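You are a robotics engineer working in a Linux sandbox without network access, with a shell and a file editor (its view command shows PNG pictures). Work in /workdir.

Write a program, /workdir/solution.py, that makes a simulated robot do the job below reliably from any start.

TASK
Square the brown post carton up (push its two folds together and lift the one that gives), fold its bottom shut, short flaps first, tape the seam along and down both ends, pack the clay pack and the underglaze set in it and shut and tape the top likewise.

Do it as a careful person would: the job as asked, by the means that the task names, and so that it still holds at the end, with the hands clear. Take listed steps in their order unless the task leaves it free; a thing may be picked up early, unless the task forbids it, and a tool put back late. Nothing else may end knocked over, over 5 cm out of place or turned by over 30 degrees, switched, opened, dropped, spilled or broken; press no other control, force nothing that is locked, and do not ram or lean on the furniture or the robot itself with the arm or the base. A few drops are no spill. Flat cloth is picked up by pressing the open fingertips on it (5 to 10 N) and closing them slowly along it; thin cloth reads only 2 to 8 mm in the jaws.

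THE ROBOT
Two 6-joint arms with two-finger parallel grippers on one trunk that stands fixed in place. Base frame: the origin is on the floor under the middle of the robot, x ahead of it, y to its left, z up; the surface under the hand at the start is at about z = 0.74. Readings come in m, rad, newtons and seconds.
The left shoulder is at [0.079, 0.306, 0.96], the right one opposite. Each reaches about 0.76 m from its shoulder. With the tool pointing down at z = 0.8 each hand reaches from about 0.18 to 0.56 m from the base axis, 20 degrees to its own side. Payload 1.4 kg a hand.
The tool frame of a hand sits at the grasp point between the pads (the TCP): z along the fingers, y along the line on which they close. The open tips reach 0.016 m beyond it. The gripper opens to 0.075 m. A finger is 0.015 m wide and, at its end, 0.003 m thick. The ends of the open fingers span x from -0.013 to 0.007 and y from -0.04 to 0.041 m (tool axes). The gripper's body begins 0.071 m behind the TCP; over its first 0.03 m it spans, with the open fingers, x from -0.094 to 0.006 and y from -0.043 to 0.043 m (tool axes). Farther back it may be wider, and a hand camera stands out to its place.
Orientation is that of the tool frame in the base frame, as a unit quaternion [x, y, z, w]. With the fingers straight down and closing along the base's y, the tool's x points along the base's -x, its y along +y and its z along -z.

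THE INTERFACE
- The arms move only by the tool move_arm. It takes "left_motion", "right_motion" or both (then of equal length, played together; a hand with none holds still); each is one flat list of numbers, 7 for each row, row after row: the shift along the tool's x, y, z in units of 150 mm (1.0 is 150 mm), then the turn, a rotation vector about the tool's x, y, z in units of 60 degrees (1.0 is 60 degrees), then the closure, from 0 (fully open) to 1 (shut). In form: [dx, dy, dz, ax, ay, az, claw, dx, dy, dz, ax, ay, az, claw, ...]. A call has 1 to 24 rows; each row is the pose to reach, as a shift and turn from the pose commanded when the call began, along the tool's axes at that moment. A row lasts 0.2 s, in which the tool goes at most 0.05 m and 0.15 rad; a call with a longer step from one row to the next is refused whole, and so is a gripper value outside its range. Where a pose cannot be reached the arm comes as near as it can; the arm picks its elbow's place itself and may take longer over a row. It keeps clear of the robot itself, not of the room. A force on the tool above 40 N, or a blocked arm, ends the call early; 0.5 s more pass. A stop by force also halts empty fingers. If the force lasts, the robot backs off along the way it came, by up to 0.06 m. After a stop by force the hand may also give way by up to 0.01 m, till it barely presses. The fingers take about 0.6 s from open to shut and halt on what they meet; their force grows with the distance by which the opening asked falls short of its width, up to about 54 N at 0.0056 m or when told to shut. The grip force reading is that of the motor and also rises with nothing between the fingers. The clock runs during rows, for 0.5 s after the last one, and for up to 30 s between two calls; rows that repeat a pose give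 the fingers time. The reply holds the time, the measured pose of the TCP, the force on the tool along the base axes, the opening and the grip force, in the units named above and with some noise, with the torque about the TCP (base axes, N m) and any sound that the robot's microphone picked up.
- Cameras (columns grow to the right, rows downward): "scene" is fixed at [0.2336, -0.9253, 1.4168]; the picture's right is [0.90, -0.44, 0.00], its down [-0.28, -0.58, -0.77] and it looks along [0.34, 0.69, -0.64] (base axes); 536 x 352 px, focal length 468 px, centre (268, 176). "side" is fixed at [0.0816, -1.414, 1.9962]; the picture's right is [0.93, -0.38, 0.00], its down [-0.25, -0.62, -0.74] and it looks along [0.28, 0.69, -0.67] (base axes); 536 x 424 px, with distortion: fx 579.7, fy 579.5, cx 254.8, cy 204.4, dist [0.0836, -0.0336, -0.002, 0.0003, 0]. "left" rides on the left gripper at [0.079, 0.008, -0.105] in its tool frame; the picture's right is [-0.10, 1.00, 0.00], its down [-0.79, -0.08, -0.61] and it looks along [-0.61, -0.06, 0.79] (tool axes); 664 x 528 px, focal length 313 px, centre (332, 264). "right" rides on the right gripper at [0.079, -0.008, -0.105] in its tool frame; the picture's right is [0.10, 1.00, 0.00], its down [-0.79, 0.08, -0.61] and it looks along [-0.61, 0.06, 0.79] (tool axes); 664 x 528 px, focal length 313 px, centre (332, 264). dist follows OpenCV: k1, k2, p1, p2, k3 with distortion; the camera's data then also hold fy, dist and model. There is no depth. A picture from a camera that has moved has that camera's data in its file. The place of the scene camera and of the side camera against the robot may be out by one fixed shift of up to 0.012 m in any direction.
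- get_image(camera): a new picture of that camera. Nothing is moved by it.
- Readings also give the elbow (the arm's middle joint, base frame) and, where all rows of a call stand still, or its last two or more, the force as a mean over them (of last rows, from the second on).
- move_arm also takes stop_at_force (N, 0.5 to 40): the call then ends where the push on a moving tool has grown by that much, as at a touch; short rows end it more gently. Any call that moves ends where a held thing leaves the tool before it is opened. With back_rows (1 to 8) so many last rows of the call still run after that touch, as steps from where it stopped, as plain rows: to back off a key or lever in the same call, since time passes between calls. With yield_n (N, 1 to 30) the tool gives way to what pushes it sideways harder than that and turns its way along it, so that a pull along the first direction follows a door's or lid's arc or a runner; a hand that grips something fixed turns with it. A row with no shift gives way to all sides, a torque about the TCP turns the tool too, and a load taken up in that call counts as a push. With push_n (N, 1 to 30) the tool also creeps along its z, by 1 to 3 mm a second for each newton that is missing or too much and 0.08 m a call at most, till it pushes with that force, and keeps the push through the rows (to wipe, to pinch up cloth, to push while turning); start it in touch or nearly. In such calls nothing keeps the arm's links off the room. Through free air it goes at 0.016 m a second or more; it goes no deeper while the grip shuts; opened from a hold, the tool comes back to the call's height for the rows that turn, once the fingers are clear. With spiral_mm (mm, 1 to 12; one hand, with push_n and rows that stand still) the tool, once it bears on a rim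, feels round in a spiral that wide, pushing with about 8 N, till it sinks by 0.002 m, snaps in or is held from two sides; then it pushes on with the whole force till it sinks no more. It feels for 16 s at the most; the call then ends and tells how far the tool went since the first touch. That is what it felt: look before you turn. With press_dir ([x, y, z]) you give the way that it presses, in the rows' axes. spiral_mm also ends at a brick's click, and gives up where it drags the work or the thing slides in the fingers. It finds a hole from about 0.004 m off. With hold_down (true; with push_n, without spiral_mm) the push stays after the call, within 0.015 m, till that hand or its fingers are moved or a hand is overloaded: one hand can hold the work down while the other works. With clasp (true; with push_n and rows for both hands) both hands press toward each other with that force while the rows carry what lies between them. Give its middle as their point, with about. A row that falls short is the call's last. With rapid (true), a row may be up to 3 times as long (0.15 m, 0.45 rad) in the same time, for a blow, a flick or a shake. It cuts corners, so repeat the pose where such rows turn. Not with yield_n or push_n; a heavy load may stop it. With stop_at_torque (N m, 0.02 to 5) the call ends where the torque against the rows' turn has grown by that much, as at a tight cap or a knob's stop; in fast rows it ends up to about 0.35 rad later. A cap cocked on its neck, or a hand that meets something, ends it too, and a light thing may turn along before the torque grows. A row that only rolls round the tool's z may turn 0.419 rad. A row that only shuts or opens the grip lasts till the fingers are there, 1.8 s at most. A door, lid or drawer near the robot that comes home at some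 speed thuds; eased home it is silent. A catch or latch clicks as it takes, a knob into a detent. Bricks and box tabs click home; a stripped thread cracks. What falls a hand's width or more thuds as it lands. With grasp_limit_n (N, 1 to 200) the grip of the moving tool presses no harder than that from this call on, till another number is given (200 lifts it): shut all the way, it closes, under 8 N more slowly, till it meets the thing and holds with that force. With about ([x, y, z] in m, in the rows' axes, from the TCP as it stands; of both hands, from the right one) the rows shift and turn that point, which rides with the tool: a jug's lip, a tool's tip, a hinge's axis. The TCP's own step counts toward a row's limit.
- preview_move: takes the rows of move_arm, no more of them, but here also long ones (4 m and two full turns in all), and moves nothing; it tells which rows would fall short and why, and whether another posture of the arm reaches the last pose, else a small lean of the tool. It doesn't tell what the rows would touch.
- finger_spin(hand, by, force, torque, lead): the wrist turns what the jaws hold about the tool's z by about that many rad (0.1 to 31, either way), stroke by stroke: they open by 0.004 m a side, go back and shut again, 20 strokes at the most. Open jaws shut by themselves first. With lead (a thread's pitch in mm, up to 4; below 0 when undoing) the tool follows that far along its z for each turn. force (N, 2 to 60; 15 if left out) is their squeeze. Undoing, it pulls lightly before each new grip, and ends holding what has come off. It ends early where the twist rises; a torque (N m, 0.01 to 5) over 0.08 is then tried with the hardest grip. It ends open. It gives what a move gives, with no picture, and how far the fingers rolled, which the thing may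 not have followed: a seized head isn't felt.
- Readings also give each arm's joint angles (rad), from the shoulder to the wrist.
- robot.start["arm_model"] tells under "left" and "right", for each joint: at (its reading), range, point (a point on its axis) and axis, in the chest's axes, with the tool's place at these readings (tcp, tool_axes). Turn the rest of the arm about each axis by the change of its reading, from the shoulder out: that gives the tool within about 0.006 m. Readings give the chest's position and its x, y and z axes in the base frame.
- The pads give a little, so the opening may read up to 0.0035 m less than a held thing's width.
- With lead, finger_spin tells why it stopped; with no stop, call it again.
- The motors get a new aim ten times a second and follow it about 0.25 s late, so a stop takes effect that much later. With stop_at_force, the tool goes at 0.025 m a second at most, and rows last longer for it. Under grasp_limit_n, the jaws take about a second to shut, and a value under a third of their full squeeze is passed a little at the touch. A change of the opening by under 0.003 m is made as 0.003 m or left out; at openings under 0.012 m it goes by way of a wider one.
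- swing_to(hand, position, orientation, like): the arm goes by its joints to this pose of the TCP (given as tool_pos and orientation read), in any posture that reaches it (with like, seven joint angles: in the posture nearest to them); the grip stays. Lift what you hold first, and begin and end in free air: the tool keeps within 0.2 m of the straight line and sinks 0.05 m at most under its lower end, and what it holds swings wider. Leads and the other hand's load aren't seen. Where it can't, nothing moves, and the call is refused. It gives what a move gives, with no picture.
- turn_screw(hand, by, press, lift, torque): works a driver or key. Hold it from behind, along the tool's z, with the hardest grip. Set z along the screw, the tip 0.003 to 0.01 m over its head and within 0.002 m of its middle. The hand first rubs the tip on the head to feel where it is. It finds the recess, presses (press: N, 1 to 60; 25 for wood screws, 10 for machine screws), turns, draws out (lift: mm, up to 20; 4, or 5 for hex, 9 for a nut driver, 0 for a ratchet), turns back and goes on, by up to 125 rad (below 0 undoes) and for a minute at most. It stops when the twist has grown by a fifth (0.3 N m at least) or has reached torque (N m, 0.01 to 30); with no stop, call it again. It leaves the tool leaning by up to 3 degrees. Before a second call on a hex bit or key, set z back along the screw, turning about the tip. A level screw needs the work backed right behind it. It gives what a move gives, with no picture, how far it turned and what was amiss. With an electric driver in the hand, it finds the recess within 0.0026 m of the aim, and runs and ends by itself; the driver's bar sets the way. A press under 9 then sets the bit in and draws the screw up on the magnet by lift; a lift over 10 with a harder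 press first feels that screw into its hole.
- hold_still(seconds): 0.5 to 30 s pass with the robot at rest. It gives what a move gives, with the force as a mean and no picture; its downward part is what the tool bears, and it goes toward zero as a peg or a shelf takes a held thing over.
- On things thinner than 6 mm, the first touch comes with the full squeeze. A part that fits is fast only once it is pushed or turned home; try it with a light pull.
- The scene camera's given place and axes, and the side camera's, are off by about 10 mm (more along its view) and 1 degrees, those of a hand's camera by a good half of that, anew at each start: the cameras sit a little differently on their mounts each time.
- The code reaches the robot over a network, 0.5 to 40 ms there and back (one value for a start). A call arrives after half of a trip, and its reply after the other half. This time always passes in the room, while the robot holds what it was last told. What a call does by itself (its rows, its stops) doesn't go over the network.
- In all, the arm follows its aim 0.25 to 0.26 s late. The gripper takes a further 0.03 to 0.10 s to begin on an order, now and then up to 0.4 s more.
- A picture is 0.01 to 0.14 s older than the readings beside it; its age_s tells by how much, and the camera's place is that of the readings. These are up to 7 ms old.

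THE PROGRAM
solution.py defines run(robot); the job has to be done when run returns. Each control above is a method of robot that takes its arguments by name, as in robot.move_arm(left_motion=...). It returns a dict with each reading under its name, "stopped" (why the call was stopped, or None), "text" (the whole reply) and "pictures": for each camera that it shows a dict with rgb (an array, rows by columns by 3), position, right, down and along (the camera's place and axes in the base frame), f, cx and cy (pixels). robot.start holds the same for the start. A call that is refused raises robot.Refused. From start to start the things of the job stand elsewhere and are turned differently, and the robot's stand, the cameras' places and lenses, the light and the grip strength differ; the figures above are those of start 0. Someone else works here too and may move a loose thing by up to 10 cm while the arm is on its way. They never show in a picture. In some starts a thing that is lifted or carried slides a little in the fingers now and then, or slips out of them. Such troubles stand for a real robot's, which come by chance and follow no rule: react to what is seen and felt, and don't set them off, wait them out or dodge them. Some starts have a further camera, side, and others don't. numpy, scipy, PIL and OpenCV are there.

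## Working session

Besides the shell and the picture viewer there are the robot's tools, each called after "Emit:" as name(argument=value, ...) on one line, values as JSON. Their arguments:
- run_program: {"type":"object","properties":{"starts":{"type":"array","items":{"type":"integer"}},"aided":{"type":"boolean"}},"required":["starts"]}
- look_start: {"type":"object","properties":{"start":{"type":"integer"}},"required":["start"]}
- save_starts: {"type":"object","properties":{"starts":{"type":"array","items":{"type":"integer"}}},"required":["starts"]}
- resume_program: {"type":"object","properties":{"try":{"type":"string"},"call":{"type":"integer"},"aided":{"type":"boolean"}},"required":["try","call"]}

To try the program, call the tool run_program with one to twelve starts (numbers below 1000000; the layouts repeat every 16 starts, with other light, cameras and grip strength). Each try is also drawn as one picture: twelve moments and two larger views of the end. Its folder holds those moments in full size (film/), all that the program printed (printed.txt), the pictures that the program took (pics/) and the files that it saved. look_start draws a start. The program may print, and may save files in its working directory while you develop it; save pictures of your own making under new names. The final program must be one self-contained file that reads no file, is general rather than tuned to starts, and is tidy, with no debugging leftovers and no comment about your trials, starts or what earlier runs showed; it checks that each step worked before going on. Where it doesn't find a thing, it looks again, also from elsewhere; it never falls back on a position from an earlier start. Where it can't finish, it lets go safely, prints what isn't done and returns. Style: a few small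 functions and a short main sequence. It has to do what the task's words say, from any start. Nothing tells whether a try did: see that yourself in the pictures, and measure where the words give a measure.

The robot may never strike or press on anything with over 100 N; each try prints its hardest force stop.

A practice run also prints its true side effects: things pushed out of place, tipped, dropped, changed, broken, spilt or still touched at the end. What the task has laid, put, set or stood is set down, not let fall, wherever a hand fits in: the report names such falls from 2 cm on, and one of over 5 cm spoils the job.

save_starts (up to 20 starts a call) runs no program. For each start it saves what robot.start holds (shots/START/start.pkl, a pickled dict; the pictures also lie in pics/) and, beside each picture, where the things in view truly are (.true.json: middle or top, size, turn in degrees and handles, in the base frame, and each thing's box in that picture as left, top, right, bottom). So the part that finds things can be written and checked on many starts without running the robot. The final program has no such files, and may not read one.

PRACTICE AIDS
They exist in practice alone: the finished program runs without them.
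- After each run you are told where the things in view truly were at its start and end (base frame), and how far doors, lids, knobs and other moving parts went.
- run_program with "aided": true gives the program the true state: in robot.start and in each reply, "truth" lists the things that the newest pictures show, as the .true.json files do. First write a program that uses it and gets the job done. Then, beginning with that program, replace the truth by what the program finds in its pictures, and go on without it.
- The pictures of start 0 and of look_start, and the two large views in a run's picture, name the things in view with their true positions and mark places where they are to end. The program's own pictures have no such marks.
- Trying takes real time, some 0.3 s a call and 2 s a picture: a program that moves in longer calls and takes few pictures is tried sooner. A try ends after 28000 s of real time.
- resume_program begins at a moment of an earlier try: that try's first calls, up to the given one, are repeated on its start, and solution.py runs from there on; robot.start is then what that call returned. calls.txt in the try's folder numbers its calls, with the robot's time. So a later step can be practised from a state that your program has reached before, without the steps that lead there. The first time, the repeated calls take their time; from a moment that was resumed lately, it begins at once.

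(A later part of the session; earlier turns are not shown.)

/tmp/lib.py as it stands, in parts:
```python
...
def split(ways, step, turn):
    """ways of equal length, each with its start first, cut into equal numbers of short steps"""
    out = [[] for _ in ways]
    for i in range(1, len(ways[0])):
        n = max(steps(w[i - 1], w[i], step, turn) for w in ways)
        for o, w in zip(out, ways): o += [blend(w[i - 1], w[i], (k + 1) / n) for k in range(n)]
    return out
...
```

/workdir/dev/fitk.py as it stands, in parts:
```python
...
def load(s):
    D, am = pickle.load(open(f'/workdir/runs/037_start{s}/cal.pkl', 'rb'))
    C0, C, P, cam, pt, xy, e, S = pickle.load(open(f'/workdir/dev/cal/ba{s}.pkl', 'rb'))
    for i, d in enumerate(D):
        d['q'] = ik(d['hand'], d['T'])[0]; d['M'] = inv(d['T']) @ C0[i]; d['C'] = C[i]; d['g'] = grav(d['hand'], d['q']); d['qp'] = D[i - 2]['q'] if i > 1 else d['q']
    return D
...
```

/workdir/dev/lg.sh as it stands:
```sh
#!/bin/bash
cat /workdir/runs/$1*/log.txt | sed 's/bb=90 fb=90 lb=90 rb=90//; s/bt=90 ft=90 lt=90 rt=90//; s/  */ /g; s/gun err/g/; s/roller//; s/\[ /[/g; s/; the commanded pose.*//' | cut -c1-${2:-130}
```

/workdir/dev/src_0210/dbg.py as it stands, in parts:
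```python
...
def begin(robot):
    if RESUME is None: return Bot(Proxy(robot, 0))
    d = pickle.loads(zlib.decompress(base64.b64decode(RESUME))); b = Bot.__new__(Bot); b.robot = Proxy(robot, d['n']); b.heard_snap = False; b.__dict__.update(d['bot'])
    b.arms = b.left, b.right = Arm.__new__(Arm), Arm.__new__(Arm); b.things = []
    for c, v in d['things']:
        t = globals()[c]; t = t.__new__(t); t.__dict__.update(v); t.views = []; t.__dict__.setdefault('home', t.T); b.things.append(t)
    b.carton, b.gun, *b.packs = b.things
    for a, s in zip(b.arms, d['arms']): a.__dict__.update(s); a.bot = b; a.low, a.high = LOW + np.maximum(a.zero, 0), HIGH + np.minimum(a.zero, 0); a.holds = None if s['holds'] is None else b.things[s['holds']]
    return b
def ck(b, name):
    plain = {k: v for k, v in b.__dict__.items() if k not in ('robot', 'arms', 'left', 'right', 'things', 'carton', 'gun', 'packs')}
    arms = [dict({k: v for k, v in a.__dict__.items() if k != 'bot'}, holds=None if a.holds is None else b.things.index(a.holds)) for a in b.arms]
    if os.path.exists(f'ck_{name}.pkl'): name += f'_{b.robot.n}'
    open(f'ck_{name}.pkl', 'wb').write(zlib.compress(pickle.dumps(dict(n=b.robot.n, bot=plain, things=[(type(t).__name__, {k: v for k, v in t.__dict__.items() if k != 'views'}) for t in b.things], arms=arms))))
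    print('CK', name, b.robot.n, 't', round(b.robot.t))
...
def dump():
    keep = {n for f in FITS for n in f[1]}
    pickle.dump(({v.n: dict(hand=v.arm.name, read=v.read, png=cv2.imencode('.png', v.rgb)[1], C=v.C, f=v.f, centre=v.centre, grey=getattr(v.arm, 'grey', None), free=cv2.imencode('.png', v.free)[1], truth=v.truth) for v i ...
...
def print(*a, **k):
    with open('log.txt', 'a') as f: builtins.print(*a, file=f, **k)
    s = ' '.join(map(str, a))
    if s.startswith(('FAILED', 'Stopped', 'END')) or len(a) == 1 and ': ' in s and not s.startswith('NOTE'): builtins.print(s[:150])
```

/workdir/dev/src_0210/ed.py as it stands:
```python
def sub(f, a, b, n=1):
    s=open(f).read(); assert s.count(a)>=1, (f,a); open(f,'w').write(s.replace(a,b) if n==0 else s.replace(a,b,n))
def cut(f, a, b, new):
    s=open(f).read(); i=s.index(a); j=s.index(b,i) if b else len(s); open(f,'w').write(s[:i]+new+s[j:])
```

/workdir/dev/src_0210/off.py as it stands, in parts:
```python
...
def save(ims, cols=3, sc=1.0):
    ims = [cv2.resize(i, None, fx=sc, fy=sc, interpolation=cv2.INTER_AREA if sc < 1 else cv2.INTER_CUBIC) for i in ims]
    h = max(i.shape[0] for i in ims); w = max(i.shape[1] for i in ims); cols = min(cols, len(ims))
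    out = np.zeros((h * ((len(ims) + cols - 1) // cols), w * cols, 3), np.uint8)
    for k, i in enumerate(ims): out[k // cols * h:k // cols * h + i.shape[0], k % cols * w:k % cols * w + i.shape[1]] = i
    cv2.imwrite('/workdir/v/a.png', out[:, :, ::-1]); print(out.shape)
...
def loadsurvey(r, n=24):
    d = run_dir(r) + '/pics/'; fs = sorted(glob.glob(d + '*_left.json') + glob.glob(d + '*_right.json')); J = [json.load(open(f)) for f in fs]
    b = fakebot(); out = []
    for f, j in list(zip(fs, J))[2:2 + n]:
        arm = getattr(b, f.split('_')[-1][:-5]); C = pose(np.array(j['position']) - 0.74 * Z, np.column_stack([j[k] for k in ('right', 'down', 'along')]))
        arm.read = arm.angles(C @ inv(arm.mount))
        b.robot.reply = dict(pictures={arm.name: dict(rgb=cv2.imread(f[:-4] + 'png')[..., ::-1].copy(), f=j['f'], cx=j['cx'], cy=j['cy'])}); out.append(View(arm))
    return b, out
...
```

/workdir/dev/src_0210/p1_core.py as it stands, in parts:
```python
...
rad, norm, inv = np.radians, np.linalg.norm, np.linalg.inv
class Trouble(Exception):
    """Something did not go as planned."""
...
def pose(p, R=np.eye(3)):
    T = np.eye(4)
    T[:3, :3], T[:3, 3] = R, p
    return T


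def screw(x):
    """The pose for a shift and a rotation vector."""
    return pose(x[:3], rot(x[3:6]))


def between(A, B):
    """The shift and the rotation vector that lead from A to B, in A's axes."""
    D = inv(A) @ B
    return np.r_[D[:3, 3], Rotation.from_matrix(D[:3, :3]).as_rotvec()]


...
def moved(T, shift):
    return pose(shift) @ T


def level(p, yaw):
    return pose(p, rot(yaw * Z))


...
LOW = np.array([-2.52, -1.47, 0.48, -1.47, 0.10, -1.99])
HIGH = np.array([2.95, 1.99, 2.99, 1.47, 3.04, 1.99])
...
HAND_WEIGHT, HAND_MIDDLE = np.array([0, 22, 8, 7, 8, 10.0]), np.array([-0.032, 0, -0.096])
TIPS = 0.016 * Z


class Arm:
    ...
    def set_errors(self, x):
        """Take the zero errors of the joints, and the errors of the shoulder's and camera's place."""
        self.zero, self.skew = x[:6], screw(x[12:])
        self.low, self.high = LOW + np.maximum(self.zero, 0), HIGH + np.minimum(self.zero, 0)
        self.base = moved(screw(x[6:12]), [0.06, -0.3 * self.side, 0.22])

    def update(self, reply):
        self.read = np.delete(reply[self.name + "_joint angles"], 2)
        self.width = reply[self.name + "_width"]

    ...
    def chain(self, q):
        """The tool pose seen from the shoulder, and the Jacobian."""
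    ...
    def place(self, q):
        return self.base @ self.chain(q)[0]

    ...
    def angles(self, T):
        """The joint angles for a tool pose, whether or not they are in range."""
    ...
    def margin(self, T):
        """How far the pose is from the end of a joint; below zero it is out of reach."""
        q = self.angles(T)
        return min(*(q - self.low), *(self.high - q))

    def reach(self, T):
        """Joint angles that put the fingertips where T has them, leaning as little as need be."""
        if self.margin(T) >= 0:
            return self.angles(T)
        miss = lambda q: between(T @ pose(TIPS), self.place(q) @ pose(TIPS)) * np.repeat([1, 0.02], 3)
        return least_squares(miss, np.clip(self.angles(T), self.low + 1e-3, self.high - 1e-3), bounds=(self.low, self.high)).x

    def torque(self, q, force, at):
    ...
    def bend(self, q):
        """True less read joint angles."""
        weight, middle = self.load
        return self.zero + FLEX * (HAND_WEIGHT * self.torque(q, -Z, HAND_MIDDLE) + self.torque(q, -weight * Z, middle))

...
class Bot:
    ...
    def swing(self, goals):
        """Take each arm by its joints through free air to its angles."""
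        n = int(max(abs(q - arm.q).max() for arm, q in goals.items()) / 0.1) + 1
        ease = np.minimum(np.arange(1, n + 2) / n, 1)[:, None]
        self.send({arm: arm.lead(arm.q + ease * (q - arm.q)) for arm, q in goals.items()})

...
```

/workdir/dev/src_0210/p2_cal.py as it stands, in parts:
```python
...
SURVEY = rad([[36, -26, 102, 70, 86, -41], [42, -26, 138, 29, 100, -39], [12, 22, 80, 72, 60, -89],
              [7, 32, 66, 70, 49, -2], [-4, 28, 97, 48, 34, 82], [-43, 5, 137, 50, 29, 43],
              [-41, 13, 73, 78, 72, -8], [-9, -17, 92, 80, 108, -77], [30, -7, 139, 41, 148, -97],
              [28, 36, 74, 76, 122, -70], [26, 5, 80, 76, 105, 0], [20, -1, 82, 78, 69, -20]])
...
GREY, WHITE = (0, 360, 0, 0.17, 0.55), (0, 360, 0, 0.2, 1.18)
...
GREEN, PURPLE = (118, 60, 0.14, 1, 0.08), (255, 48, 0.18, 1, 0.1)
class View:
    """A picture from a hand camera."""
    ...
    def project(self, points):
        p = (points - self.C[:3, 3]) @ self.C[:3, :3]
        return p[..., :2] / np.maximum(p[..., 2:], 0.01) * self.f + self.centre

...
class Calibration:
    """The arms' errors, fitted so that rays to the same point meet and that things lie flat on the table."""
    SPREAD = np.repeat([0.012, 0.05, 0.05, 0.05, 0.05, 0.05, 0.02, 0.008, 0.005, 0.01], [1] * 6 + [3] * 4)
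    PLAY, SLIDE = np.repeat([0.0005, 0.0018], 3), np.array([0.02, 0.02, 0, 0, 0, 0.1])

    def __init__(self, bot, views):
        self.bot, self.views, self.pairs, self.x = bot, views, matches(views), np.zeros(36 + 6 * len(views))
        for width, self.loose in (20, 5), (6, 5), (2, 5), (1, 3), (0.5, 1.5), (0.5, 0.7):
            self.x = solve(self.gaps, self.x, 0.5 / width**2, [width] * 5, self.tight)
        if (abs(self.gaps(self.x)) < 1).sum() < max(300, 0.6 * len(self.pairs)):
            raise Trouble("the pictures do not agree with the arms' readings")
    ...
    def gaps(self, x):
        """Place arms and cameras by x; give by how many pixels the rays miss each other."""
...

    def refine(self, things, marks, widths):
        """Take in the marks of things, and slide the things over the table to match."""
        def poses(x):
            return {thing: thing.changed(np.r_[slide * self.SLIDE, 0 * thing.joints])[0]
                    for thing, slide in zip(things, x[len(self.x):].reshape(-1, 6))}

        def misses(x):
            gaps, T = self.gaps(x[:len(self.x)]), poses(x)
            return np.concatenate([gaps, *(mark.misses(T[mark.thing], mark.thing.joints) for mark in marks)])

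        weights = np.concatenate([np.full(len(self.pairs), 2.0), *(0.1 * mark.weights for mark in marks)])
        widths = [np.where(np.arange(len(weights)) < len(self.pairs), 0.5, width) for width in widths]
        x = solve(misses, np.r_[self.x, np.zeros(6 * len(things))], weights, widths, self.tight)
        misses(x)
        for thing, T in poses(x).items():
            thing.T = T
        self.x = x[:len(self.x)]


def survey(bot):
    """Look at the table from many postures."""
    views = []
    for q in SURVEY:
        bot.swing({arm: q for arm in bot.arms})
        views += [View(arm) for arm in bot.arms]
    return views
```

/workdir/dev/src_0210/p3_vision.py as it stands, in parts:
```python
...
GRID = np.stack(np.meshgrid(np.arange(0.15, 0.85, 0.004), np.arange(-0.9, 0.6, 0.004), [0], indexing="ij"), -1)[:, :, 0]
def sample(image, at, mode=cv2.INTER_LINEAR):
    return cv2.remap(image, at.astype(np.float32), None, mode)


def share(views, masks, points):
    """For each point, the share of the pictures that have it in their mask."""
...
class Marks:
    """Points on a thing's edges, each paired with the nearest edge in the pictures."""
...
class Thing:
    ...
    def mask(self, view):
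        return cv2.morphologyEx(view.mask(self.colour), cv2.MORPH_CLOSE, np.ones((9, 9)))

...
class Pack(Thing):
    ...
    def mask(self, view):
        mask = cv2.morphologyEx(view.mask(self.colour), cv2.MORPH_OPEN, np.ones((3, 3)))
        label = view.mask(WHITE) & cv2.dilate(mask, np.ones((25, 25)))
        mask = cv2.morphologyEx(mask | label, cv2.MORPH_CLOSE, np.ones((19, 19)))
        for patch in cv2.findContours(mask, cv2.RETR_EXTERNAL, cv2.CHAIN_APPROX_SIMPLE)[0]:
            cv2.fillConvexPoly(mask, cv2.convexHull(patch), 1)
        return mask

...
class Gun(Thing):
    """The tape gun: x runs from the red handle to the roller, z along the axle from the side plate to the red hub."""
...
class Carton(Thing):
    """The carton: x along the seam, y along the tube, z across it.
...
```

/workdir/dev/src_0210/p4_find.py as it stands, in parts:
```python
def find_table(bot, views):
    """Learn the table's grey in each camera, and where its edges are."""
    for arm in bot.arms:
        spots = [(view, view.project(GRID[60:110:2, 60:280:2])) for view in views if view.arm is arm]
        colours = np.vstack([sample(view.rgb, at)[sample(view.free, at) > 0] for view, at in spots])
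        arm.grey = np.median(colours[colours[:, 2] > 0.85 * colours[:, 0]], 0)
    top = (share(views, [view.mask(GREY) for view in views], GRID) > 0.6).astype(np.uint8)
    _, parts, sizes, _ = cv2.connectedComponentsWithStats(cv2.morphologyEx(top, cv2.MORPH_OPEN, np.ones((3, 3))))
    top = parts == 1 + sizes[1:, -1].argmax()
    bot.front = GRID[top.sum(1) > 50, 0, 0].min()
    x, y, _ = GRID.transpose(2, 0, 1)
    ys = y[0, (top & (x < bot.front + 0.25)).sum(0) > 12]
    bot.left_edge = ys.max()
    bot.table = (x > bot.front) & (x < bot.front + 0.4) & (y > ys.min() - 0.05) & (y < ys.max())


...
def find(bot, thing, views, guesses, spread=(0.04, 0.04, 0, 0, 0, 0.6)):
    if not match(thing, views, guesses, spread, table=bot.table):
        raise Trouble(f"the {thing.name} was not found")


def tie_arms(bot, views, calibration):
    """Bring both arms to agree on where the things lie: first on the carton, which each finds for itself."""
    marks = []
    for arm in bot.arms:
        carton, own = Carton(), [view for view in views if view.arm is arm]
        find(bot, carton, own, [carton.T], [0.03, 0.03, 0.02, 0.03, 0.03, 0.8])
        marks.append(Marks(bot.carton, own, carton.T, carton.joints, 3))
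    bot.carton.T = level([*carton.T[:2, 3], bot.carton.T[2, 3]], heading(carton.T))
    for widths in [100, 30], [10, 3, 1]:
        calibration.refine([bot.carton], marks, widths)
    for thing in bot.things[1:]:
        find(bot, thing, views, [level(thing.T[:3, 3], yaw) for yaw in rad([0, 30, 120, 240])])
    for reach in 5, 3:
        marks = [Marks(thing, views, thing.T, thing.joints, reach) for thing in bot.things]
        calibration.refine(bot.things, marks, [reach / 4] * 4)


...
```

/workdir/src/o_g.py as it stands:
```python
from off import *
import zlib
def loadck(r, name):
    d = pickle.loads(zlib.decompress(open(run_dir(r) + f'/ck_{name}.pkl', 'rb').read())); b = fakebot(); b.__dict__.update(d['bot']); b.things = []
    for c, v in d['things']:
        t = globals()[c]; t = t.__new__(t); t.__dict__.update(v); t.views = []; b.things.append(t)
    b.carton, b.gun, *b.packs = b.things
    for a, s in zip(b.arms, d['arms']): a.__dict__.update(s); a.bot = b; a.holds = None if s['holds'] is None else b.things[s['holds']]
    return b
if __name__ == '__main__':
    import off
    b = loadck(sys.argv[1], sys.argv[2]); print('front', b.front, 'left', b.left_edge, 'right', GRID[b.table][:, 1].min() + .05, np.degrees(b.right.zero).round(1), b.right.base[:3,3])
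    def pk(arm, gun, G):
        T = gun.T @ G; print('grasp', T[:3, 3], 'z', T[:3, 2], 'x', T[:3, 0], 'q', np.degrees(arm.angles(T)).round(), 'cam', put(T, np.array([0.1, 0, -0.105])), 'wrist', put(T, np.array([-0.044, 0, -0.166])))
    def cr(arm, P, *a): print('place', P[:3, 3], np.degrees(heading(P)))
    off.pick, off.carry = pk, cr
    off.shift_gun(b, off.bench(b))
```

```bash
cd /workdir/src; cat ed.py; cat > e1.py <<'E'
from ed import *
sub('p1_core.py', '''TIPS = 0.016 * Z
''', '''TIPS, MID_POSTURE = 0.016 * Z, rad([0, 18, 90, 72, 90, 0])
''')
sub('p1_core.py', '''        """Take the zero errors of the joints, and the errors of the shoulder's and camera's place."""
        self.zero, self.skew = x[:6], screw(x[12:])
        self.low, self.high = LOW + np.maximum(self.zero, 0), HIGH + np.minimum(self.zero, 0)
        self.base = moved(screw(x[6:12]), [0.06, -0.3 * self.side, 0.22])
''', '''        """Take the zero errors of the joints, and the errors of the shoulder's and camera's place.

        In a middle posture the tool is where it is read; the offset makes up for the zero errors there.
        """
        self.zero, self.skew = x[:6], screw(x[12:])
        self.offset = (self.chain(MID_POSTURE)[0] - self.chain(MID_POSTURE + self.zero)[0])[:3, 3]
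        self.base = moved(screw(x[6:12]), [0.06, -0.3 * self.side, 0.22] + self.offset)
''')
sub('p1_core.py', '''        """How far the pose is from the end of a joint; below zero it is out of reach."""
        q = self.angles(T)
        return min(*(q - self.low), *(self.high - q))

    def reach(self, T):
        """Joint angles that put the fingertips where T has them, leaning as little as need be."""
        if self.margin(T) >= 0:
            return self.angles(T)
        miss = lambda q: between(T @ pose(TIPS), self.place(q) @ pose(TIPS)) * np.repeat([1, 0.02], 3)
        return least_squares(miss, np.clip(self.angles(T), self.low + 1e-3, self.high - 1e-3), bounds=(self.low, self.high)).x
''', '''        """How far the pose is from the end of a joint, in truth or by the readings; below zero it is out of reach."""
        q = np.array([self.angles(moved(T, self.offset)), self.angles(T) - self.zero])
        return min((q - LOW).min(), (HIGH - q).min())

    def within(self, T, low, high):
        """Joint angles in a range that put the fingertips where T has them, leaning as little as need be."""
        def miss(q):
            return between(T @ pose(TIPS), self.place(q) @ pose(TIPS)) * np.repeat([1, 0.02], 3)

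        return least_squares(miss, np.clip(self.angles(T), low + 1e-3, high - 1e-3), bounds=(low, high)).x

    def reach(self, T):
        if self.margin(T) >= 0:
            return self.angles(T)
        T = moved(self.place(self.within(moved(T, self.offset), LOW, HIGH)), -self.offset)
        return self.within(T, LOW + self.zero, HIGH + self.zero)
''')
sub('p2_cal.py', '[0.012, 0.05, 0.05, 0.05, 0.05, 0.05, 0.02, 0.008, 0.005, 0.01]', '[0.012, 0.02, 0.02, 0.07, 0.07, 0.07, 0.004, 0.006, 0.005, 0.01]')
E
python3 e1.py; cat > o_m2.py <<'E'
from off import *
for r in sys.argv[1:]:
    t=time.time(); b, V = loadsurvey(r); c = Calibration(b, V); g = c.gaps(c.x); pl = c.x[36:].reshape(-1, 6)
    print(r, round(time.time()-t), 'cost %.0f' % np.log1p((g / .5)**2).sum(), *[np.degrees(a.zero).round(1) for a in b.arms], c.x[6:12].round(1), c.x[24:30].round(1))
    for v, p in zip(V, pl):
        a = v.arm; q = a.angles(moved(a.place(v.read + a.bend(v.read)), a.offset)); m = np.minimum(q - LOW, HIGH - q)
        if norm(p) > 2.5 or m.min() < 0.02: print('  ', a.name, np.degrees(q).round(), 'margin', np.degrees(m.min()).round(1), 'play mm/deg', (p[:3] * .5).round(1), np.degrees(p[3:] * .0018).round(1))
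    pickle.dump(([v.C for v in V], c.x), open(f'/workdir/v/{r}.cal', 'wb'))
E
export OMP_NUM_THREADS=1; (python3 o_m2.py 083_start3 076_start1 > /tmp/a.txt &  python3 o_m2.py 076_start7 083_start9 > /tmp/b.txt; wait); cat /tmp/a.txt /tmp/b.txt
```

```text
def sub(f, a, b, n=1):
    s=open(f).read(); assert s.count(a)>=1, (f,a); open(f,'w').write(s.replace(a,b) if n==0 else s.replace(a,b,n))
def cut(f, a, b, new):
    s=open(f).read(); i=s.index(a); j=s.index(b,i) if b else len(s); open(f,'w').write(s[:i]+new+s[j:])
083_start3 31 cost 1478 [-0.   0.   0.1  1.7  0.4 -3.1] [-0.  -0.4 -0.4 10.2 -2.1 -1.7] [-0.  0.  0. -0.  0. -0.] [0. 0. 0. 0. 0. 0.]
   right [ 27. -21. 102.  75.  81. -50.] margin 9.1 play mm/deg [0.4 0.8 0.2] [-0.3 -0.1  0.3]
   right [ 10.  31.  69.  84.  58. -93.] margin -0.2 play mm/deg [-0.4  0.3  0. ] [-0.1 -0.1 -0.1]
   right [ 6. 43. 49. 85. 47. -5.] margin -1.0 play mm/deg [-0.2 -0.1 -0.2] [ 0.1 -0.1 -0. ]
   right [-37.  10. 133.  49.  26.  51.] margin 20.4 play mm/deg [ 0.2 -1.8 -7. ] [ 1.8 -2.8  0.5]
   right [-37.  20.  66.  86.  70.  -6.] margin -1.4 play mm/deg [ 0.2 -0.3 -0.4] [ 0.1  0.1 -0. ]
   right [ -9. -11.  90.  86. 106. -78.] margin -1.3 play mm/deg [-0.  -0.1  0.1] [ 0. -0.  0.]
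   right [  24.   -0.  136.   40.  145. -108.] margin 6.0 play mm/deg [ 0.6 -0.8  0.5] [0.1 0.2 0.2]
   right [ 25.  44.  62.  87. 121. -76.] margin -2.5 play mm/deg [-0.1 -0.  -0.1] [ 0. -0. -0.]
   right [ 22.  11.  75.  84. 102.  -6.] margin 0.6 play mm/deg [ 0.6 -0.7  0.8] [-0.   0.2 -0. ]
   right [ 17.   6.  77.  86.  66. -25.] margin -2.3 play mm/deg [-2.   8.6 -0.7] [0.6 0.1 0.5]
076_start1 25 cost 1930 [-0.   0.1  0.8  3.4 -0.6 -1. ] [ 0.  -0.2 -0.4  1.7  0.2  2.8] [-0.  0.  0.  0. -0. -0.] [0. 0. 0. 0. 0. 0.]
   left [ -8. -14.  90.  83. 108. -77.] margin 1.0 play mm/deg [0.  0.1 0. ] [-0.  0.  0.]
   left [ 27.  39.  69.  81. 122. -72.] margin 3.4 play mm/deg [-6.2  2.2  1.7] [0.1 1.  0.4]
076_start7 28 cost 2510 [ 0.  -0.3  0.4  3.6 -2.3  2.1] [ 0.  -0.1  0.2  1.7  0.9  2.1] [ 0.  0.  0. -0.  0. -0.] [-0.  0.  0.  0. -0.  0.]
   left [ 30. -25. 103.  73.  81. -44.] margin 11.5 play mm/deg [ 0.2 -0.2 -0.2] [-0.   0.2 -0.1]
   right [ 35. -25. 102.  70.  87. -39.] margin 14.0 play mm/deg [-6.   3.4 -2.2] [0.3 0.2 0.5]
   right [-4. 30. 95. 49. 35. 85.] margin 29.2 play mm/deg [-0.7  0.4  0.4] [ 0.1 -0.  -0.1]
   right [ 28.  38.  72.  78. 123. -69.] margin 6.7 play mm/deg [-2.9  3.1 -1.3] [ 0.2  0.3 -0. ]
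   right [ 20.   1.  81.  79.  70. -18.] margin 5.2 play mm/deg [-0.1 -2.2  0.2] [-0.1  0.  -0.1]
083_start9 31 cost 1132 [ 0.  -0.4  0.5 -2.   0.9  1.9] [-0.   0.1  0.4 -1.   0.9 -2.9] [ 0.  0.  0.  0.  0. -0.] [ 0.  0.  0. -0. -0.  0.]
```

```bash
cd /workdir/src; cat > o_9.py <<'E'
from off import *
r=sys.argv[1]; b,V=loadsurvey(r); Cs,x=pickle.load(open(f'/workdir/v/{r}.cal','rb'))
for v,C in zip(V,Cs): v.C=C
find_table(b,V); print(b.left.grey,b.right.grey)
top=share(V,[v.mask(GREY) for v in V],GRID)
ortho=[np.nanmedian([np.where(sample(v.free,v.project(GRID))[...,None]>0,sample(v.rgb,v.project(GRID)),np.nan) for v in V if v.arm is a],0) for a in b.arms]
ims=[np.nan_to_num(o).astype(np.uint8)[::-1,::-1] for o in ortho]+[np.dstack([(top*255).astype(np.uint8)]*3)[::-1,::-1]]
ims=[cv2.resize(i,None,fx=1.6,fy=1.6) for i in ims]
save(ims+[cv2.resize(V[k].rgb,(352,280)) for k in (13,)],2)
E
python3 o_9.py 083_start9 2>&1 | tail -2
```

```text
[156. 163. 163.] [157. 176. 182.]
(560, 1200, 3)
```

View /workdir/v/a.png

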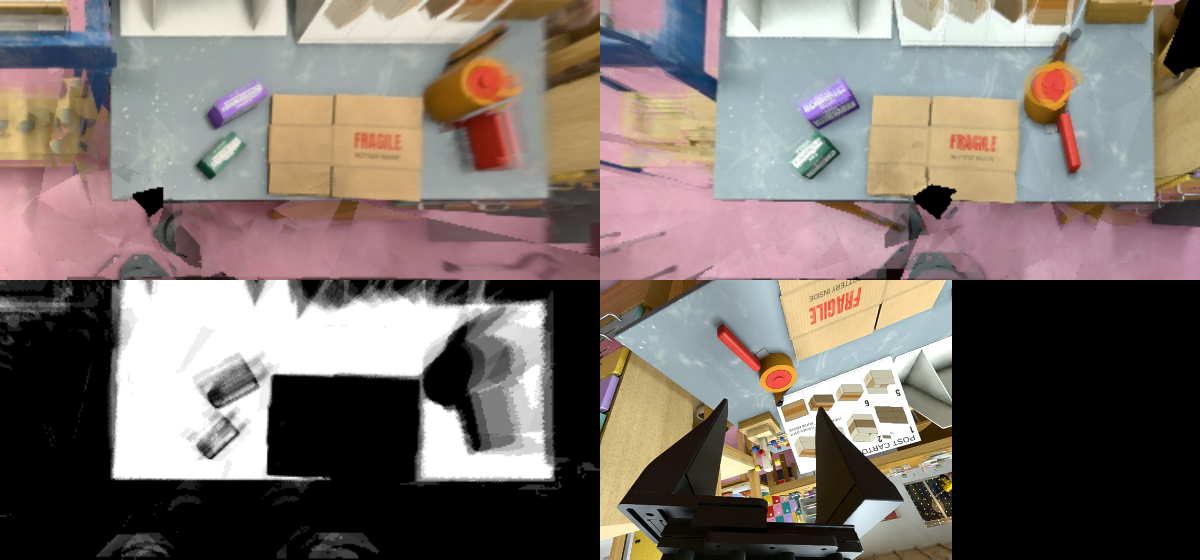

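```bash
cd /workdir/src; cat > e1.py <<'E'
from ed import *
sub('p4_find.py', '''    top = parts == 1 + sizes[1:, -1].argmax()
''', '''    top = (parts > 0) & (sizes[parts, -1] > 600)
''')
cut('p4_find.py', 'def tie_arms', 'EYES =', '''def take_in(bot, views):
    """Learn the arms' errors, the table and the places of the things from the survey's pictures."""
    bot.carton, bot.gun = Carton(), Gun()
    bot.packs = [Pack("clay pack", [0.1, 0.052, 0.034], GREEN, 3), Pack("underglaze set", [0.12, 0.045, 0.036], PURPLE, 1.5)]
    things, calibration = [bot.carton, bot.gun, *bot.packs], Calibration(bot, views)
    find_table(bot, views)
    find(bot, bot.carton, views, [bot.carton.T])
    for thing in things[1:]:
        find(bot, thing, views, [level(thing.T[:3, 3], yaw) for yaw in rad([0, 30, 120, 240])])
    for reach in 5, 3:
        calibration.refine(things, [Marks(thing, views, thing.T, thing.joints, reach) for thing in things], reach / 4)
    bot.gun.home = bot.gun.T


def get_bearings(bot):
    for turn in 0, -0.1, 0.1:
        try:
            return take_in(bot, survey(bot, turn))
        except Trouble as trouble:
            print(f"looking round: {trouble}")
    raise Trouble("the things were not found")


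''')
cut('p2_cal.py', 'def survey', None, '''def survey(bot, turn):
    """Look at the table from many postures, all turned a little about the shoulders."""
    views = []
    for arm in bot.arms:
        arm.set_errors(np.zeros(18))
    for q in SURVEY:
        bot.swing({arm: q + [turn, 0, 0, 0, 0, 0] for arm in bot.arms})
        views += [View(arm) for arm in bot.arms]
    return views
''')
sub('p2_cal.py', 'def refine(self, things, marks, widths):', 'def refine(self, things, marks, width):')
sub('p2_cal.py', '''        widths = [np.where(np.arange(len(weights)) < len(self.pairs), 0.5, width) for width in widths]
''', '''        widths = [np.where(np.arange(len(weights)) < len(self.pairs), 0.5, width)] * 4
''')
sub('dbg.py', "def ck(b, name):\n", "def ck(b, name):\n    b.things = [b.carton, b.gun, *b.packs]\n")
sub('dbg.py', "a.low, a.high = LOW + np.maximum(a.zero, 0), HIGH + np.minimum(a.zero, 0); ", "a.__dict__.setdefault('offset', (a.chain(MID_POSTURE)[0] - a.chain(MID_POSTURE + a.zero)[0])[:3, 3]); ")
sub('o_g.py', "a.bot = b; ", "a.bot = b; a.offset = (a.chain(MID_POSTURE)[0] - a.chain(MID_POSTURE + a.zero)[0])[:3, 3]; ")
E
python3 e1.py; grep -n "bot.things" p*.py; cat > o_t.py <<'E'
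from off import *
import off, re
for r in sys.argv[1:]:
    b,V=loadsurvey(r); t=time.time()
    try: take_in(b,V)
    except Trouble as e: print(r,e); continue
    s=f'{r} {time.time()-t:.0f}s table {b.front:.3f} {b.left_edge:.3f} {GRID[b.table][:,1].min()+.05:.3f} z4 {np.degrees([b.left.zero[3],b.right.zero[3]]).round(1)}'
    T={x['name']:x for f in glob.glob(f'/workdir/shots/{r.split("start")[1]}/pics/*.true.json') for x in (lambda j: j if isinstance(j,list) else j.get('things', j.get('truth')))(json.load(open(f)))}
    for x,n in zip([b.carton,b.gun,*b.packs],['brown post carton','red tape gun','clay pack','underglaze set']):
        if n in T: s+=f" {((x.T[:2,3]-T[n]['centre'][:2])*1000).round()} s{x.sharp:.2f}"
    print(s,flush=True)
E
ls ../shots; ls ../shots/4/pics; python3 -c "
import json;j=json.load(open('/workdir/shots/4/pics/000_scene.true.json'));print(type(j), list(j)[:3] if isinstance(j,dict) else j[0])"
```

```text
0
1
10
11
12
13
14
15
2
3
4
5
6
7
8
9
000_left.json
000_left.png
000_left.true.json
000_right.json
000_right.png
000_right.true.json
000_scene.json
000_scene.png
000_scene.true.json
000_side.json
000_side.png
000_side.true.json
<class 'dict'> ['time_s', 'things']
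```

```bash
cd /workdir; for r in 083_start13 083_start15 083_start10 083_start12; do echo == $r; dev/lg.sh $r 170 | grep -E -B1 "^(NOTE|SHORT|LEAN|moving|packing|laying|taping|standing|folding|sliding|turning|squar)" | grep -v "^--" | grep -v "^ true" | cut -c1-150; done
```

```text
== 083_start13
fit 64 underg 1 f0.99 s0.80 [555 135 16] y-10 err [1 3 -2] y -10.0 
SHORT left 72 [3. -1. 9.] F [3. -1. -1.] [18. 79. 29. 66. 91. 9.] [-0.1 0.1 1.2 -0.7 0. 0.1]
moving the underglaze set aside: the fingers did not get round the underglaze set
fit 89 underg 1 f0.99 s0.80 [554 135 16] y170 err [0 3 -2] y -10.0 
SHORT left 97 [-3. 2. -9.] F [-3. 1. -1.] [18. 78. 26. 68. 91. 9.] [-0.1 -0.6 1.1 -0.7 -0.2 -0. ]
moving the underglaze set aside: the fingers did not get round the underglaze set
fit 114 underg 1 f0.99 s0.83 [552 133 16] y170 err [-2 1 -2] y -10.0 
SHORT left 122 [-4. 1. -6.] F [-4. 2. 0.] [18. 77. 29. 66. 91. 8.] [-0.2 1. 0.2 -0.3 0.1 -0.1]
[-1 0 0] [0.114 0.013]  [98 2 15] F [-1. -0. -4.] L [454 42 179] [1 0 14] g None 
NOTE 328 heard: rip
[-1 0 -5] [0.112 0.012]  [98 -7 5] F [-2. -1. -1.] L [454 42 179] [0 -1 13] g None 
NOTE 329 heard: rip
[-1 0 -5] [-0.008 0.012]  [-20 -1 7] F [-2. -3. -2.] L [454 43 180] [0 0 13] g [-8. 0. -4.] lw=90 | [0.379, -0.025, 0.866] y-90 t90 
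NOTE 331 heard: snap
[-4 0 0] [0.12 -0.06]  [118 -1 -61] F [-2. -5. -7.] L [457 35 181] [0 0 13] g None 
NOTE 383 heard: rip
[-4. 0. 0.3] [0.118 -0.035]  [109 -1 -34] F [-1. -5. -4.] L [458 36 181] [-2 0 12] g None 
NOTE 384 heard: rip
[-1 0 0] [0.112 0.013]  [95 1 15] F [-2. -2. -6.] L [460 41 180] [0 0 12] g None 
NOTE 387 heard: rip
[-1 0 -5] [0.11 0.012]  [95 -4 7] F [-1. -2. 1.] L [459 42 180] [1 -1 13] g None 
NOTE 388 heard: rip, rip, rip
[-1 0 -5] [-0.008 0.012]  [-21 1 8] F [-1. -5. -3.] L [457 41 180] [2 0 13] g [-4. 1. -5.] bb=89 fb=90 lb=90 rb=90 lw=90 | [0.377, -0.015, 0.866] y-91
NOTE 390 heard: snap
[-4 0 0] [0.12 -0.06]  [118 -2 -64] F [-2. -6. -6.] L [444 44 181] [1 0 12] g None 
NOTE 474 heard: rip
[-4. 0. 0.3] [0.118 -0.035]  [117 -1 -38] F [-3. -6. -6.] L [444 43 180] [-1 0 12] g None 
NOTE 475 heard: rip
[-1 0 0] [0.112 0.013]  [95 3 15] F [-2. -3. -7.] L [448 49 181] [-2 -1 13] g None 
NOTE 478 heard: rip
[-1 0 -5] [0.11 0.012]  [97 -3 5] F [-2. -2. -0.] L [446 49 180] [2 -1 13] g None 
NOTE 479 heard: rip, rip, rip
[-1 0 -5] [-0.008 0.012]  [-22 -1 6] F [-2. -4. -1.] L [447 50 180] [-1 0 12] g [-5. 1. -6.] bb=89 fb=90 lb=90 rb=90 lw=90 | [0.523, -0.023, 0.866] y8
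NOTE 481 heard: snap
[0 0 0] [0.128 -0.048]  [129 -4 -52] F [-2. -1. -4.] L [445 51 106] [0 1 14] g None 
NOTE 695 heard: rip
[-4 0 0] [0.12 -0.048]  [119 -3 -50] F [-2. -7. -4.] L [440 44 107] [1 0 12] g None 
NOTE 696 heard: rip
[-4. 0. 0.3] [0.119 -0.035]  [119 -2 -38] F [-3. -5. -6.] L [439 44 106] [0 0 12] g None 
NOTE 697 heard: rip
[-1 0 0] [0.113 0.013]  [98 2 15] F [-2. -1. -6.] L [443 49 107] [0 0 12] g None 
NOTE 700 heard: rip
[-1 0 -5] [0.111 0.012]  [99 -8 6] F [0. -1. 0.] L [443 48 106] [1 -1 13] g None 
NOTE 701 heard: rip, rip, rip
[-1 0 -5] [-0.008 0.012]  [-18 -2 6] F [-2. -4. -0.] L [441 49 106] [0 -1 13] g [-4. 1. -3.] lw=90 | [0.371, -0.021, 0.792] y91 t90 
NOTE 703 heard: snap
fit 784 tape g 1 f0.97 s0.68 [466 -482 29] y46 err [3 1 0] y 45.0 
NOTE 796 stopped in row 12 (right hand): the held thing left the tool
taping: stopped in row 12 (right hand): the held thing left the tool
found 3 tape gun [612. -403. 25.] y 105.0 up [0. 0. -1.] true [0.58, -0.419, 0.769] 104.0 0
LEAN ('right', 816) (33.0, 0.9, [0.62, -0.49, 0.13], [-26.0, 80.0, 14.0, 100.0, 75.0, 48.0])
fit 818 tape g 1 f0.92 s0.55 [611 -400 25] y104 err [31 19 -4] y 104.0 
LEAN ('right', 818) (29.9, 0.8, [0.62, -0.49, 0.07], [-26.0, 85.0, 14.0, 95.0, 75.0, 48.0])
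LEAN ('right', 819) (29.9, 0.8, [0.62, -0.49, 0.07], [-26.0, 85.0, 14.0, 95.0, 75.0, 48.0])
LEAN ('right', 820) (29.9, 0.8, [0.62, -0.49, 0.07], [-26.0, 85.0, 14.0, 95.0, 75.0, 48.0])
LEAN ('right', 821) (29.9, 0.8, [0.62, -0.49, 0.07], [-26.0, 85.0, 14.0, 95.0, 75.0, 48.0])
LEAN ('right', 822) (29.0, 0.8, [0.62, -0.49, 0.03], [-26.0, 89.0, 14.0, 91.0, 75.0, 48.0])
LEAN ('right', 823) (29.0, 0.8, [0.62, -0.49, 0.03], [-26.0, 89.0, 14.0, 91.0, 75.0, 48.0])
LEAN ('right', 824) (29.0, 0.8, [0.62, -0.49, 0.03], [-26.0, 89.0, 14.0, 91.0, 75.0, 48.0])
LEAN ('right', 838) (54.5, 1.6, [0.43, -0.46, 0.17], [-48.0, 43.0, 98.0, 89.0, 6.0, 171.0])
laying the tape gun in its place: row 4 steps farther than a row can; nothing moved
[0 0 0] [0.128 -0.048]  [131 -5 -54] F [-2. -0. -6.] L [455 51 105] [-1 0 12] g None 
NOTE 936 heard: rip
[-4 0 0] [0.12 -0.048]  [121 -4 -53] F [-2. -7. -6.] L [449 41 106] [1 1 12] g None 
NOTE 937 heard: rip
[-4. 0. 0.3] [0.121 -0.035]  [121 -3 -40] F [-3. -6. -5.] L [451 41 106] [-2 0 12] g None 
NOTE 938 heard: rip
[-1 0 0] [0.115 0.013]  [99 1 16] F [1. 0. -3.] L [454 48 106] [0 -1 13] g None 
NOTE 941 heard: rip
[-1 0 -5] [0.113 0.012]  [100 -7 4] F [-2. -2. -2.] L [454 48 106] [2 0 14] g None 
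NOTE 942 heard: rip, rip, rip
[-1 0 -5] [-0.008 0.012]  [-22 -4 5] F [-1. -4. -2.] L [454 49 106] [1 0 13] g [-4. 2. -4.] lw=90 | [0.528, -0.027, 0.792] y-97 t90 
NOTE 944 heard: snap
== 083_start15
[-4 0 0] [0.12 -0.06]  [120 -4 -63] F [-0. -5. -4.] L [456 38 183] [0 0 12] g None 
NOTE 275 heard: rip
[-4. 0. 0.3] [0.12 -0.035]  [117 -1 -37] F [-2. -5. -7.] L [455 36 183] [0 0 11] g None 
NOTE 276 heard: rip
[-1 0 0] [0.114 0.013]  [97 2 15] F [-1. -2. -7.] L [457 42 182] [0 -1 13] g None 
NOTE 279 heard: rip
[-1 0 -5] [0.112 0.012]  [98 -6 6] F [-1. -1. -0.] L [456 43 182] [1 -1 14] g None 
NOTE 280 heard: rip, rip, rip, rip
[-1 0 -5] [-0.008 0.012]  [-21 0 8] F [-2. -5. -3.] L [456 43 182] [1 1 13] g [2. -10. -3.] bb=90 fb=90 lb=90 lw=91 | [0.371, -0.011, 0.866] y-91 t90 
NOTE 282 heard: snap
[-4 0 0] [0.12 -0.06]  [120 -3 -65] F [-3. -6. -7.] L [446 43 182] [-1 -1 14] g None 
NOTE 369 heard: rip
[-4. 0. 0.3] [0.12 -0.035]  [118 -1 -38] F [-2. -6. -6.] L [447 42 183] [-1 1 11] g None 
NOTE 370 heard: rip
[-4. 0. 0.5] [0.12 -0.015]  [118 2 -15] F [-2. -5. -6.] L [446 42 183] [0 -1 14] g None 
NOTE 372 heard: rip
[-1 0 -5] [0.112 0.012]  [98 -6 6] F [-1. -2. -0.] L [449 48 181] [1 0 15] g None 
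NOTE 374 heard: rip, rip, rip
[-1 0 -5] [-0.008 0.012]  [-21 -3 6] F [-1. -3. -2.] L [449 48 181] [0 -1 13] g [2. -9. -4.] lw=91 
NOTE 376 heard: snap
fit 477 underg 1 f0.98 s0.88 [494 298 18] y-90 err [7 -6 0] y -89.0 
NOTE 483 stopped in row 1 (left hand): the force on the tool passed its limit at 42 N (the readings are from after the stop)
packing the underglaze set: stopped in row 1 (left hand): the force on the tool passed its limit at 42 N (the readings are from after the stop)
[0 0 0] [0.128 -0.048]  [130 -4 -53] F [-1. -1. -4.] L [451 51 108] [-1 0 15] g None 
NOTE 735 heard: rip
[-4 0 0] [0.12 -0.048]  [119 -3 -50] F [-3. -6. -5.] L [447 45 108] [1 0 14] g None 
NOTE 736 heard: rip
[-4. 0. 0.3] [0.119 -0.035]  [118 -3 -38] F [-3. -6. -5.] L [447 44 108] [-1 0 11] g None 
NOTE 737 heard: rip
[-1 0 0] [0.113 0.013]  [96 1 15] F [-2. -0. -6.] L [449 49 108] [1 0 13] g None 
NOTE 740 heard: rip
[-1 0 -5] [0.111 0.012]  [98 -11 2] F [-2. -1. -2.] L [449 50 108] [0 -2 13] g None 
NOTE 741 heard: rip, rip, rip
[-1 0 -5] [-0.008 0.012]  [-19 -3 4] F [-2. -4. -0.] L [449 50 108] [-1 0 14] g [0. -10. -5.] bb=90 fb=90 lb=90 lw=90 | [0.371, -0.01, 0.792] y91 t90 
NOTE 743 heard: snap
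[0 0 0] [0.128 -0.048]  [130 -2 -52] F [-2. -0. -5.] L [456 54 108] [-2 -1 13] g None 
NOTE 849 heard: rip
[-4 0 0] [0.12 -0.048]  [119 -1 -50] F [-2. -6. -4.] L [452 47 108] [-1 -1 14] g None 
NOTE 850 heard: rip
[-4. 0. 0.3] [0.119 -0.035]  [119 -2 -38] F [-2. -6. -6.] L [452 46 108] [0 0 11] g None 
NOTE 851 heard: rip
[-1 0 0] [0.113 0.013]  [96 2 15] F [-2. -2. -7.] L [455 51 108] [0 -1 12] g None 
NOTE 854 heard: rip
[-1 0 -5] [0.111 0.012]  [98 -10 3] F [-1. -2. -2.] L [455 50 109] [1 0 14] g None 
NOTE 855 heard: rip, rip, rip
[-1 0 -5] [-0.008 0.012]  [-20 -4 4] F [-1. -3. -1.] L [455 52 108] [0 0 13] g [-1. -10. -5.] bb=90 fb=90 lb=90 lw=90 
NOTE 857 heard: snap
== 083_start10
fit 67 clay p 1 f0.98 s0.86 [430 117 16] y165 err [0 2 -1] y 165.0 
moving the clay pack aside: the clay pack is not in the fingers
[-4 0 0] [0.12 -0.06]  [121 -2 -62] F [-1. -6. -4.] L [453 40 180] [0 0 14] g None 
NOTE 307 heard: rip
[-4. 0. 0.3] [0.121 -0.035]  [119 -1 -38] F [-3. -5. -7.] L [452 41 181] [0 0 13] g None 
NOTE 308 heard: rip
[-1 0 0] [0.115 0.013]  [98 2 15] F [-2. -1. -7.] L [453 44 181] [0 0 13] g None 
NOTE 311 heard: rip
[-1 0 -5] [0.113 0.012]  [99 -6 6] F [-2. -2. -1.] L [454 45 180] [-2 0 13] g None 
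NOTE 312 heard: rip, rip, rip
[-1 0 -5] [-0.008 0.012]  [-20 -3 6] F [-1. -3. -1.] L [454 45 180] [0 0 14] g [1. 2. -4.] lw=91 | [0.375, -0.021, 0.866] y-92 t90 
NOTE 314 heard: snap
[-4 0 0] [0.12 -0.06]  [120 -3 -64] F [-2. -6. -6.] L [451 46 181] [-1 0 12] g None 
NOTE 404 heard: rip
[-4. 0. 0.3] [0.12 -0.035]  [118 -2 -39] F [-3. -7. -7.] L [449 47 180] [2 0 14] g None 
NOTE 405 heard: rip
[-1 0 0] [0.114 0.013]  [95 2 15] F [-0. -1. -7.] L [452 50 180] [1 0 13] g None 
NOTE 408 heard: rip
[-1 0 -5] [0.112 0.012]  [96 -7 5] F [1. -1. -1.] L [453 51 180] [-2 0 13] g None 
NOTE 409 heard: rip, rip, rip
[-1 0 -5] [-0.008 0.012]  [-22 -4 6] F [1. 1. 1.] L [453 51 180] [0 0 14] g [2. 2. -5.] lw=90 | [0.522, -0.025, 0.866] y84 t90 
NOTE 411 heard: snap
fit 602 tape g 1 f0.98 s0.74 [464 -474 26] y47 err [4 3 -3] y 46.0 
NOTE 611 stopped in row 1 (right hand): the held thing left the tool
taping: stopped in row 1 (right hand): the held thing left the tool
[0 0 0] [0.128 -0.048]  [129 -4 -52] F [-3. -1. -4.] L [449 63 106] [0 0 14] g None 
NOTE 743 heard: rip
[-4 0 0] [0.12 -0.048]  [121 -3 -50] F [-2. -6. -5.] L [448 59 107] [-1 0 13] g None 
NOTE 744 heard: rip
[-4. 0. 0.3] [0.121 -0.035]  [122 -1 -37] F [-2. -6. -4.] L [449 59 107] [-1 -2 12] g None 
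NOTE 745 heard: rip
[-1 0 0] [0.115 0.013]  [98 3 15] F [-2. -1. -5.] L [448 62 106] [1 -1 15] g None 
NOTE 748 heard: rip
[-1 0 -5] [0.113 0.012]  [100 -8 3] F [-2. -1. -1.] L [448 63 106] [-2 0 12] g None 
NOTE 749 heard: rip, rip, rip
[-1 0 -5] [-0.008 0.012]  [-20 -5 5] F [-0. 1. -0.] L [449 62 107] [1 0 13] g [-0. 2. -4.] bb=90 fb=90 lb=90 lw=90 | [0.377, -0.013, 0.792] y93 t90 
NOTE 751 heard: snap
[0 0 0] [0.128 -0.048]  [130 -3 -52] F [-1. -1. -5.] L [455 57 106] [-1 0 14] g None 
NOTE 834 heard: rip
[-4 0 0] [0.12 -0.048]  [123 -2 -52] F [-3. -6. -7.] L [451 48 107] [0 0 13] g None 
NOTE 835 heard: rip
[-4. 0. 0.3] [0.123 -0.035]  [122 -3 -39] F [-3. -6. -6.] L [450 49 106] [1 -1 13] g None 
NOTE 836 heard: rip
[-1 0 0] [0.117 0.013]  [98 2 16] F [-3. -3. -6.] L [452 53 106] [-2 0 13] g None 
NOTE 839 heard: rip
[-1 0 -5] [0.115 0.012]  [100 -7 5] F [-2. -2. -2.] L [455 53 107] [-1 -1 14] g None 
NOTE 840 heard: rip, rip, rip
[-1 0 -5] [-0.008 0.012]  [-21 -3 6] F [-1. -3. -2.] L [452 54 107] [1 -1 13] g [1. 2. -4.] bb=90 fb=90 lb=90 lw=90 | [0.523, -0.027, 0.792] y-98 t90 
NOTE 842 heard: snap
== 083_start12
[-4 0 0] [0.12 -0.06]  [114 -4 -63] F [-2. -6. -6.] L [449 37 181] [0 0 13] g None 
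NOTE 283 heard: rip
[-4. 0. 0.5] [0.114 -0.022]  [113 0 -23] F [-0. -5. -8.] L [449 35 181] [0 -2 13] g None 
NOTE 285 heard: rip
[-1 0 0] [0.108 0.013]  [90 2 15] F [-1. -2. -6.] L [452 42 181] [0 -1 12] g None 
NOTE 287 heard: rip
[-1 0 -5] [0.106 0.012]  [92 -6 5] F [-1. -2. -2.] L [452 42 180] [0 -1 14] g None 
NOTE 288 heard: rip, rip, rip
[-1 0 -5] [-0.008 0.012]  [-21 -4 6] F [-2. -5. -3.] L [452 42 180] [0 0 12] g [-7. -6. -4.] lw=91 | [0.381, -0.014, 0.866] y-91 t90 
NOTE 290 heard: snap
[-4 0 0] [0.12 -0.06]  [121 -4 -65] F [-2. -6. -5.] L [451 47 180] [2 0 15] g None 
NOTE 375 heard: rip
[-4. 0. 0.4] [0.121 -0.022]  [114 0 -23] F [-2. -6. -8.] L [450 47 181] [0 0 13] g None 
NOTE 377 heard: rip
[-1 0 0] [0.115 0.013]  [96 1 15] F [-2. -2. -7.] L [453 53 180] [0 0 14] g None 
NOTE 379 heard: rip
[-1 0 -5] [0.113 0.012]  [96 -4 8] F [-1. -1. -0.] L [453 53 180] [0 0 13] g None 
NOTE 380 heard: rip, rip, rip
[-1 0 -5] [-0.008 0.012]  [-23 -3 8] F [-1. -4. -3.] L [454 54 180] [0 1 13] g [-8. -4. -2.] lw=91 | [0.529, -0.009, 0.866] y82 t90 
NOTE 382 heard: snap
[0 0 0] [0.128 -0.048]  [127 -2 -51] F [-3. -1. -4.] L [444 53 107] [2 0 13] g None 
NOTE 603 heard: rip
[-4 0 0] [0.12 -0.048]  [120 -2 -51] F [-4. -7. -4.] L [441 42 107] [-2 0 12] g None 
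NOTE 604 heard: rip
[-4. 0. 0.4] [0.12 -0.022]  [120 -1 -24] F [0. -4. -7.] L [441 43 107] [-2 -1 13] g None 
NOTE 606 heard: rip
[-1 0 0] [0.114 0.013]  [97 2 14] F [-2. -2. -5.] L [443 49 106] [1 -1 13] g None 
NOTE 608 heard: rip
[-1 0 -5] [0.112 0.012]  [97 -7 6] F [-1. -2. -1.] L [443 50 106] [0 0 12] g None 
NOTE 609 heard: rip, rip, rip
[-1 0 -5] [-0.008 0.012]  [-19 -3 7] F [-1. -1. 0.] L [443 50 107] [2 0 13] g [-10. -4. -2.] bb=90 fb=90 lb=90 lw=90 | [0.378, -0.016, 0.792] y92 t90 
NOTE 611 heard: snap
fit 695 tape g 1 f0.97 s0.69 [463 -451 29] y46 err [-7 -6 0] y 46.0 
SHORT right 703 [4. -4. 3.] F [-1. 2. 2.] [-43. 48. 95. 37. 70. 90.] [-0.2 0.1 -0.2 -0. -0. -0.2]
[0 0 0] [0.128 -0.048]  [129 -3 -51] F [-3. -1. -4.] L [461 55 107] [-2 1 15] g None 
NOTE 714 heard: rip
[-4 0 0] [0.12 -0.048]  [121 -3 -51] F [-2. -6. -6.] L [457 48 107] [0 0 13] g None 
NOTE 715 heard: rip
[-4. 0. 0.4] [0.121 -0.022]  [120 1 -23] F [-2. -5. -6.] L [457 46 107] [1 -1 13] g None 
NOTE 717 heard: rip
[-1 0 0] [0.115 0.013]  [96 2 16] F [-2. -3. -6.] L [459 53 107] [1 0 14] g None 
NOTE 719 heard: rip
[-1 0 -5] [0.113 0.012]  [98 -7 6] F [-1. -1. -1.] L [460 53 106] [-2 0 15] g None 
NOTE 720 heard: rip, rip, rip
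[-1 0 -5] [-0.008 0.012]  [-23 -4 6] F [-1. -4. -1.] L [459 53 106] [1 0 13] g [-9. -4. -3.] bb=90 fb=90 lb=90 lw=90 | [0.537, -0.018, 0.792] y-96 t90
NOTE 722 heard: snap
```

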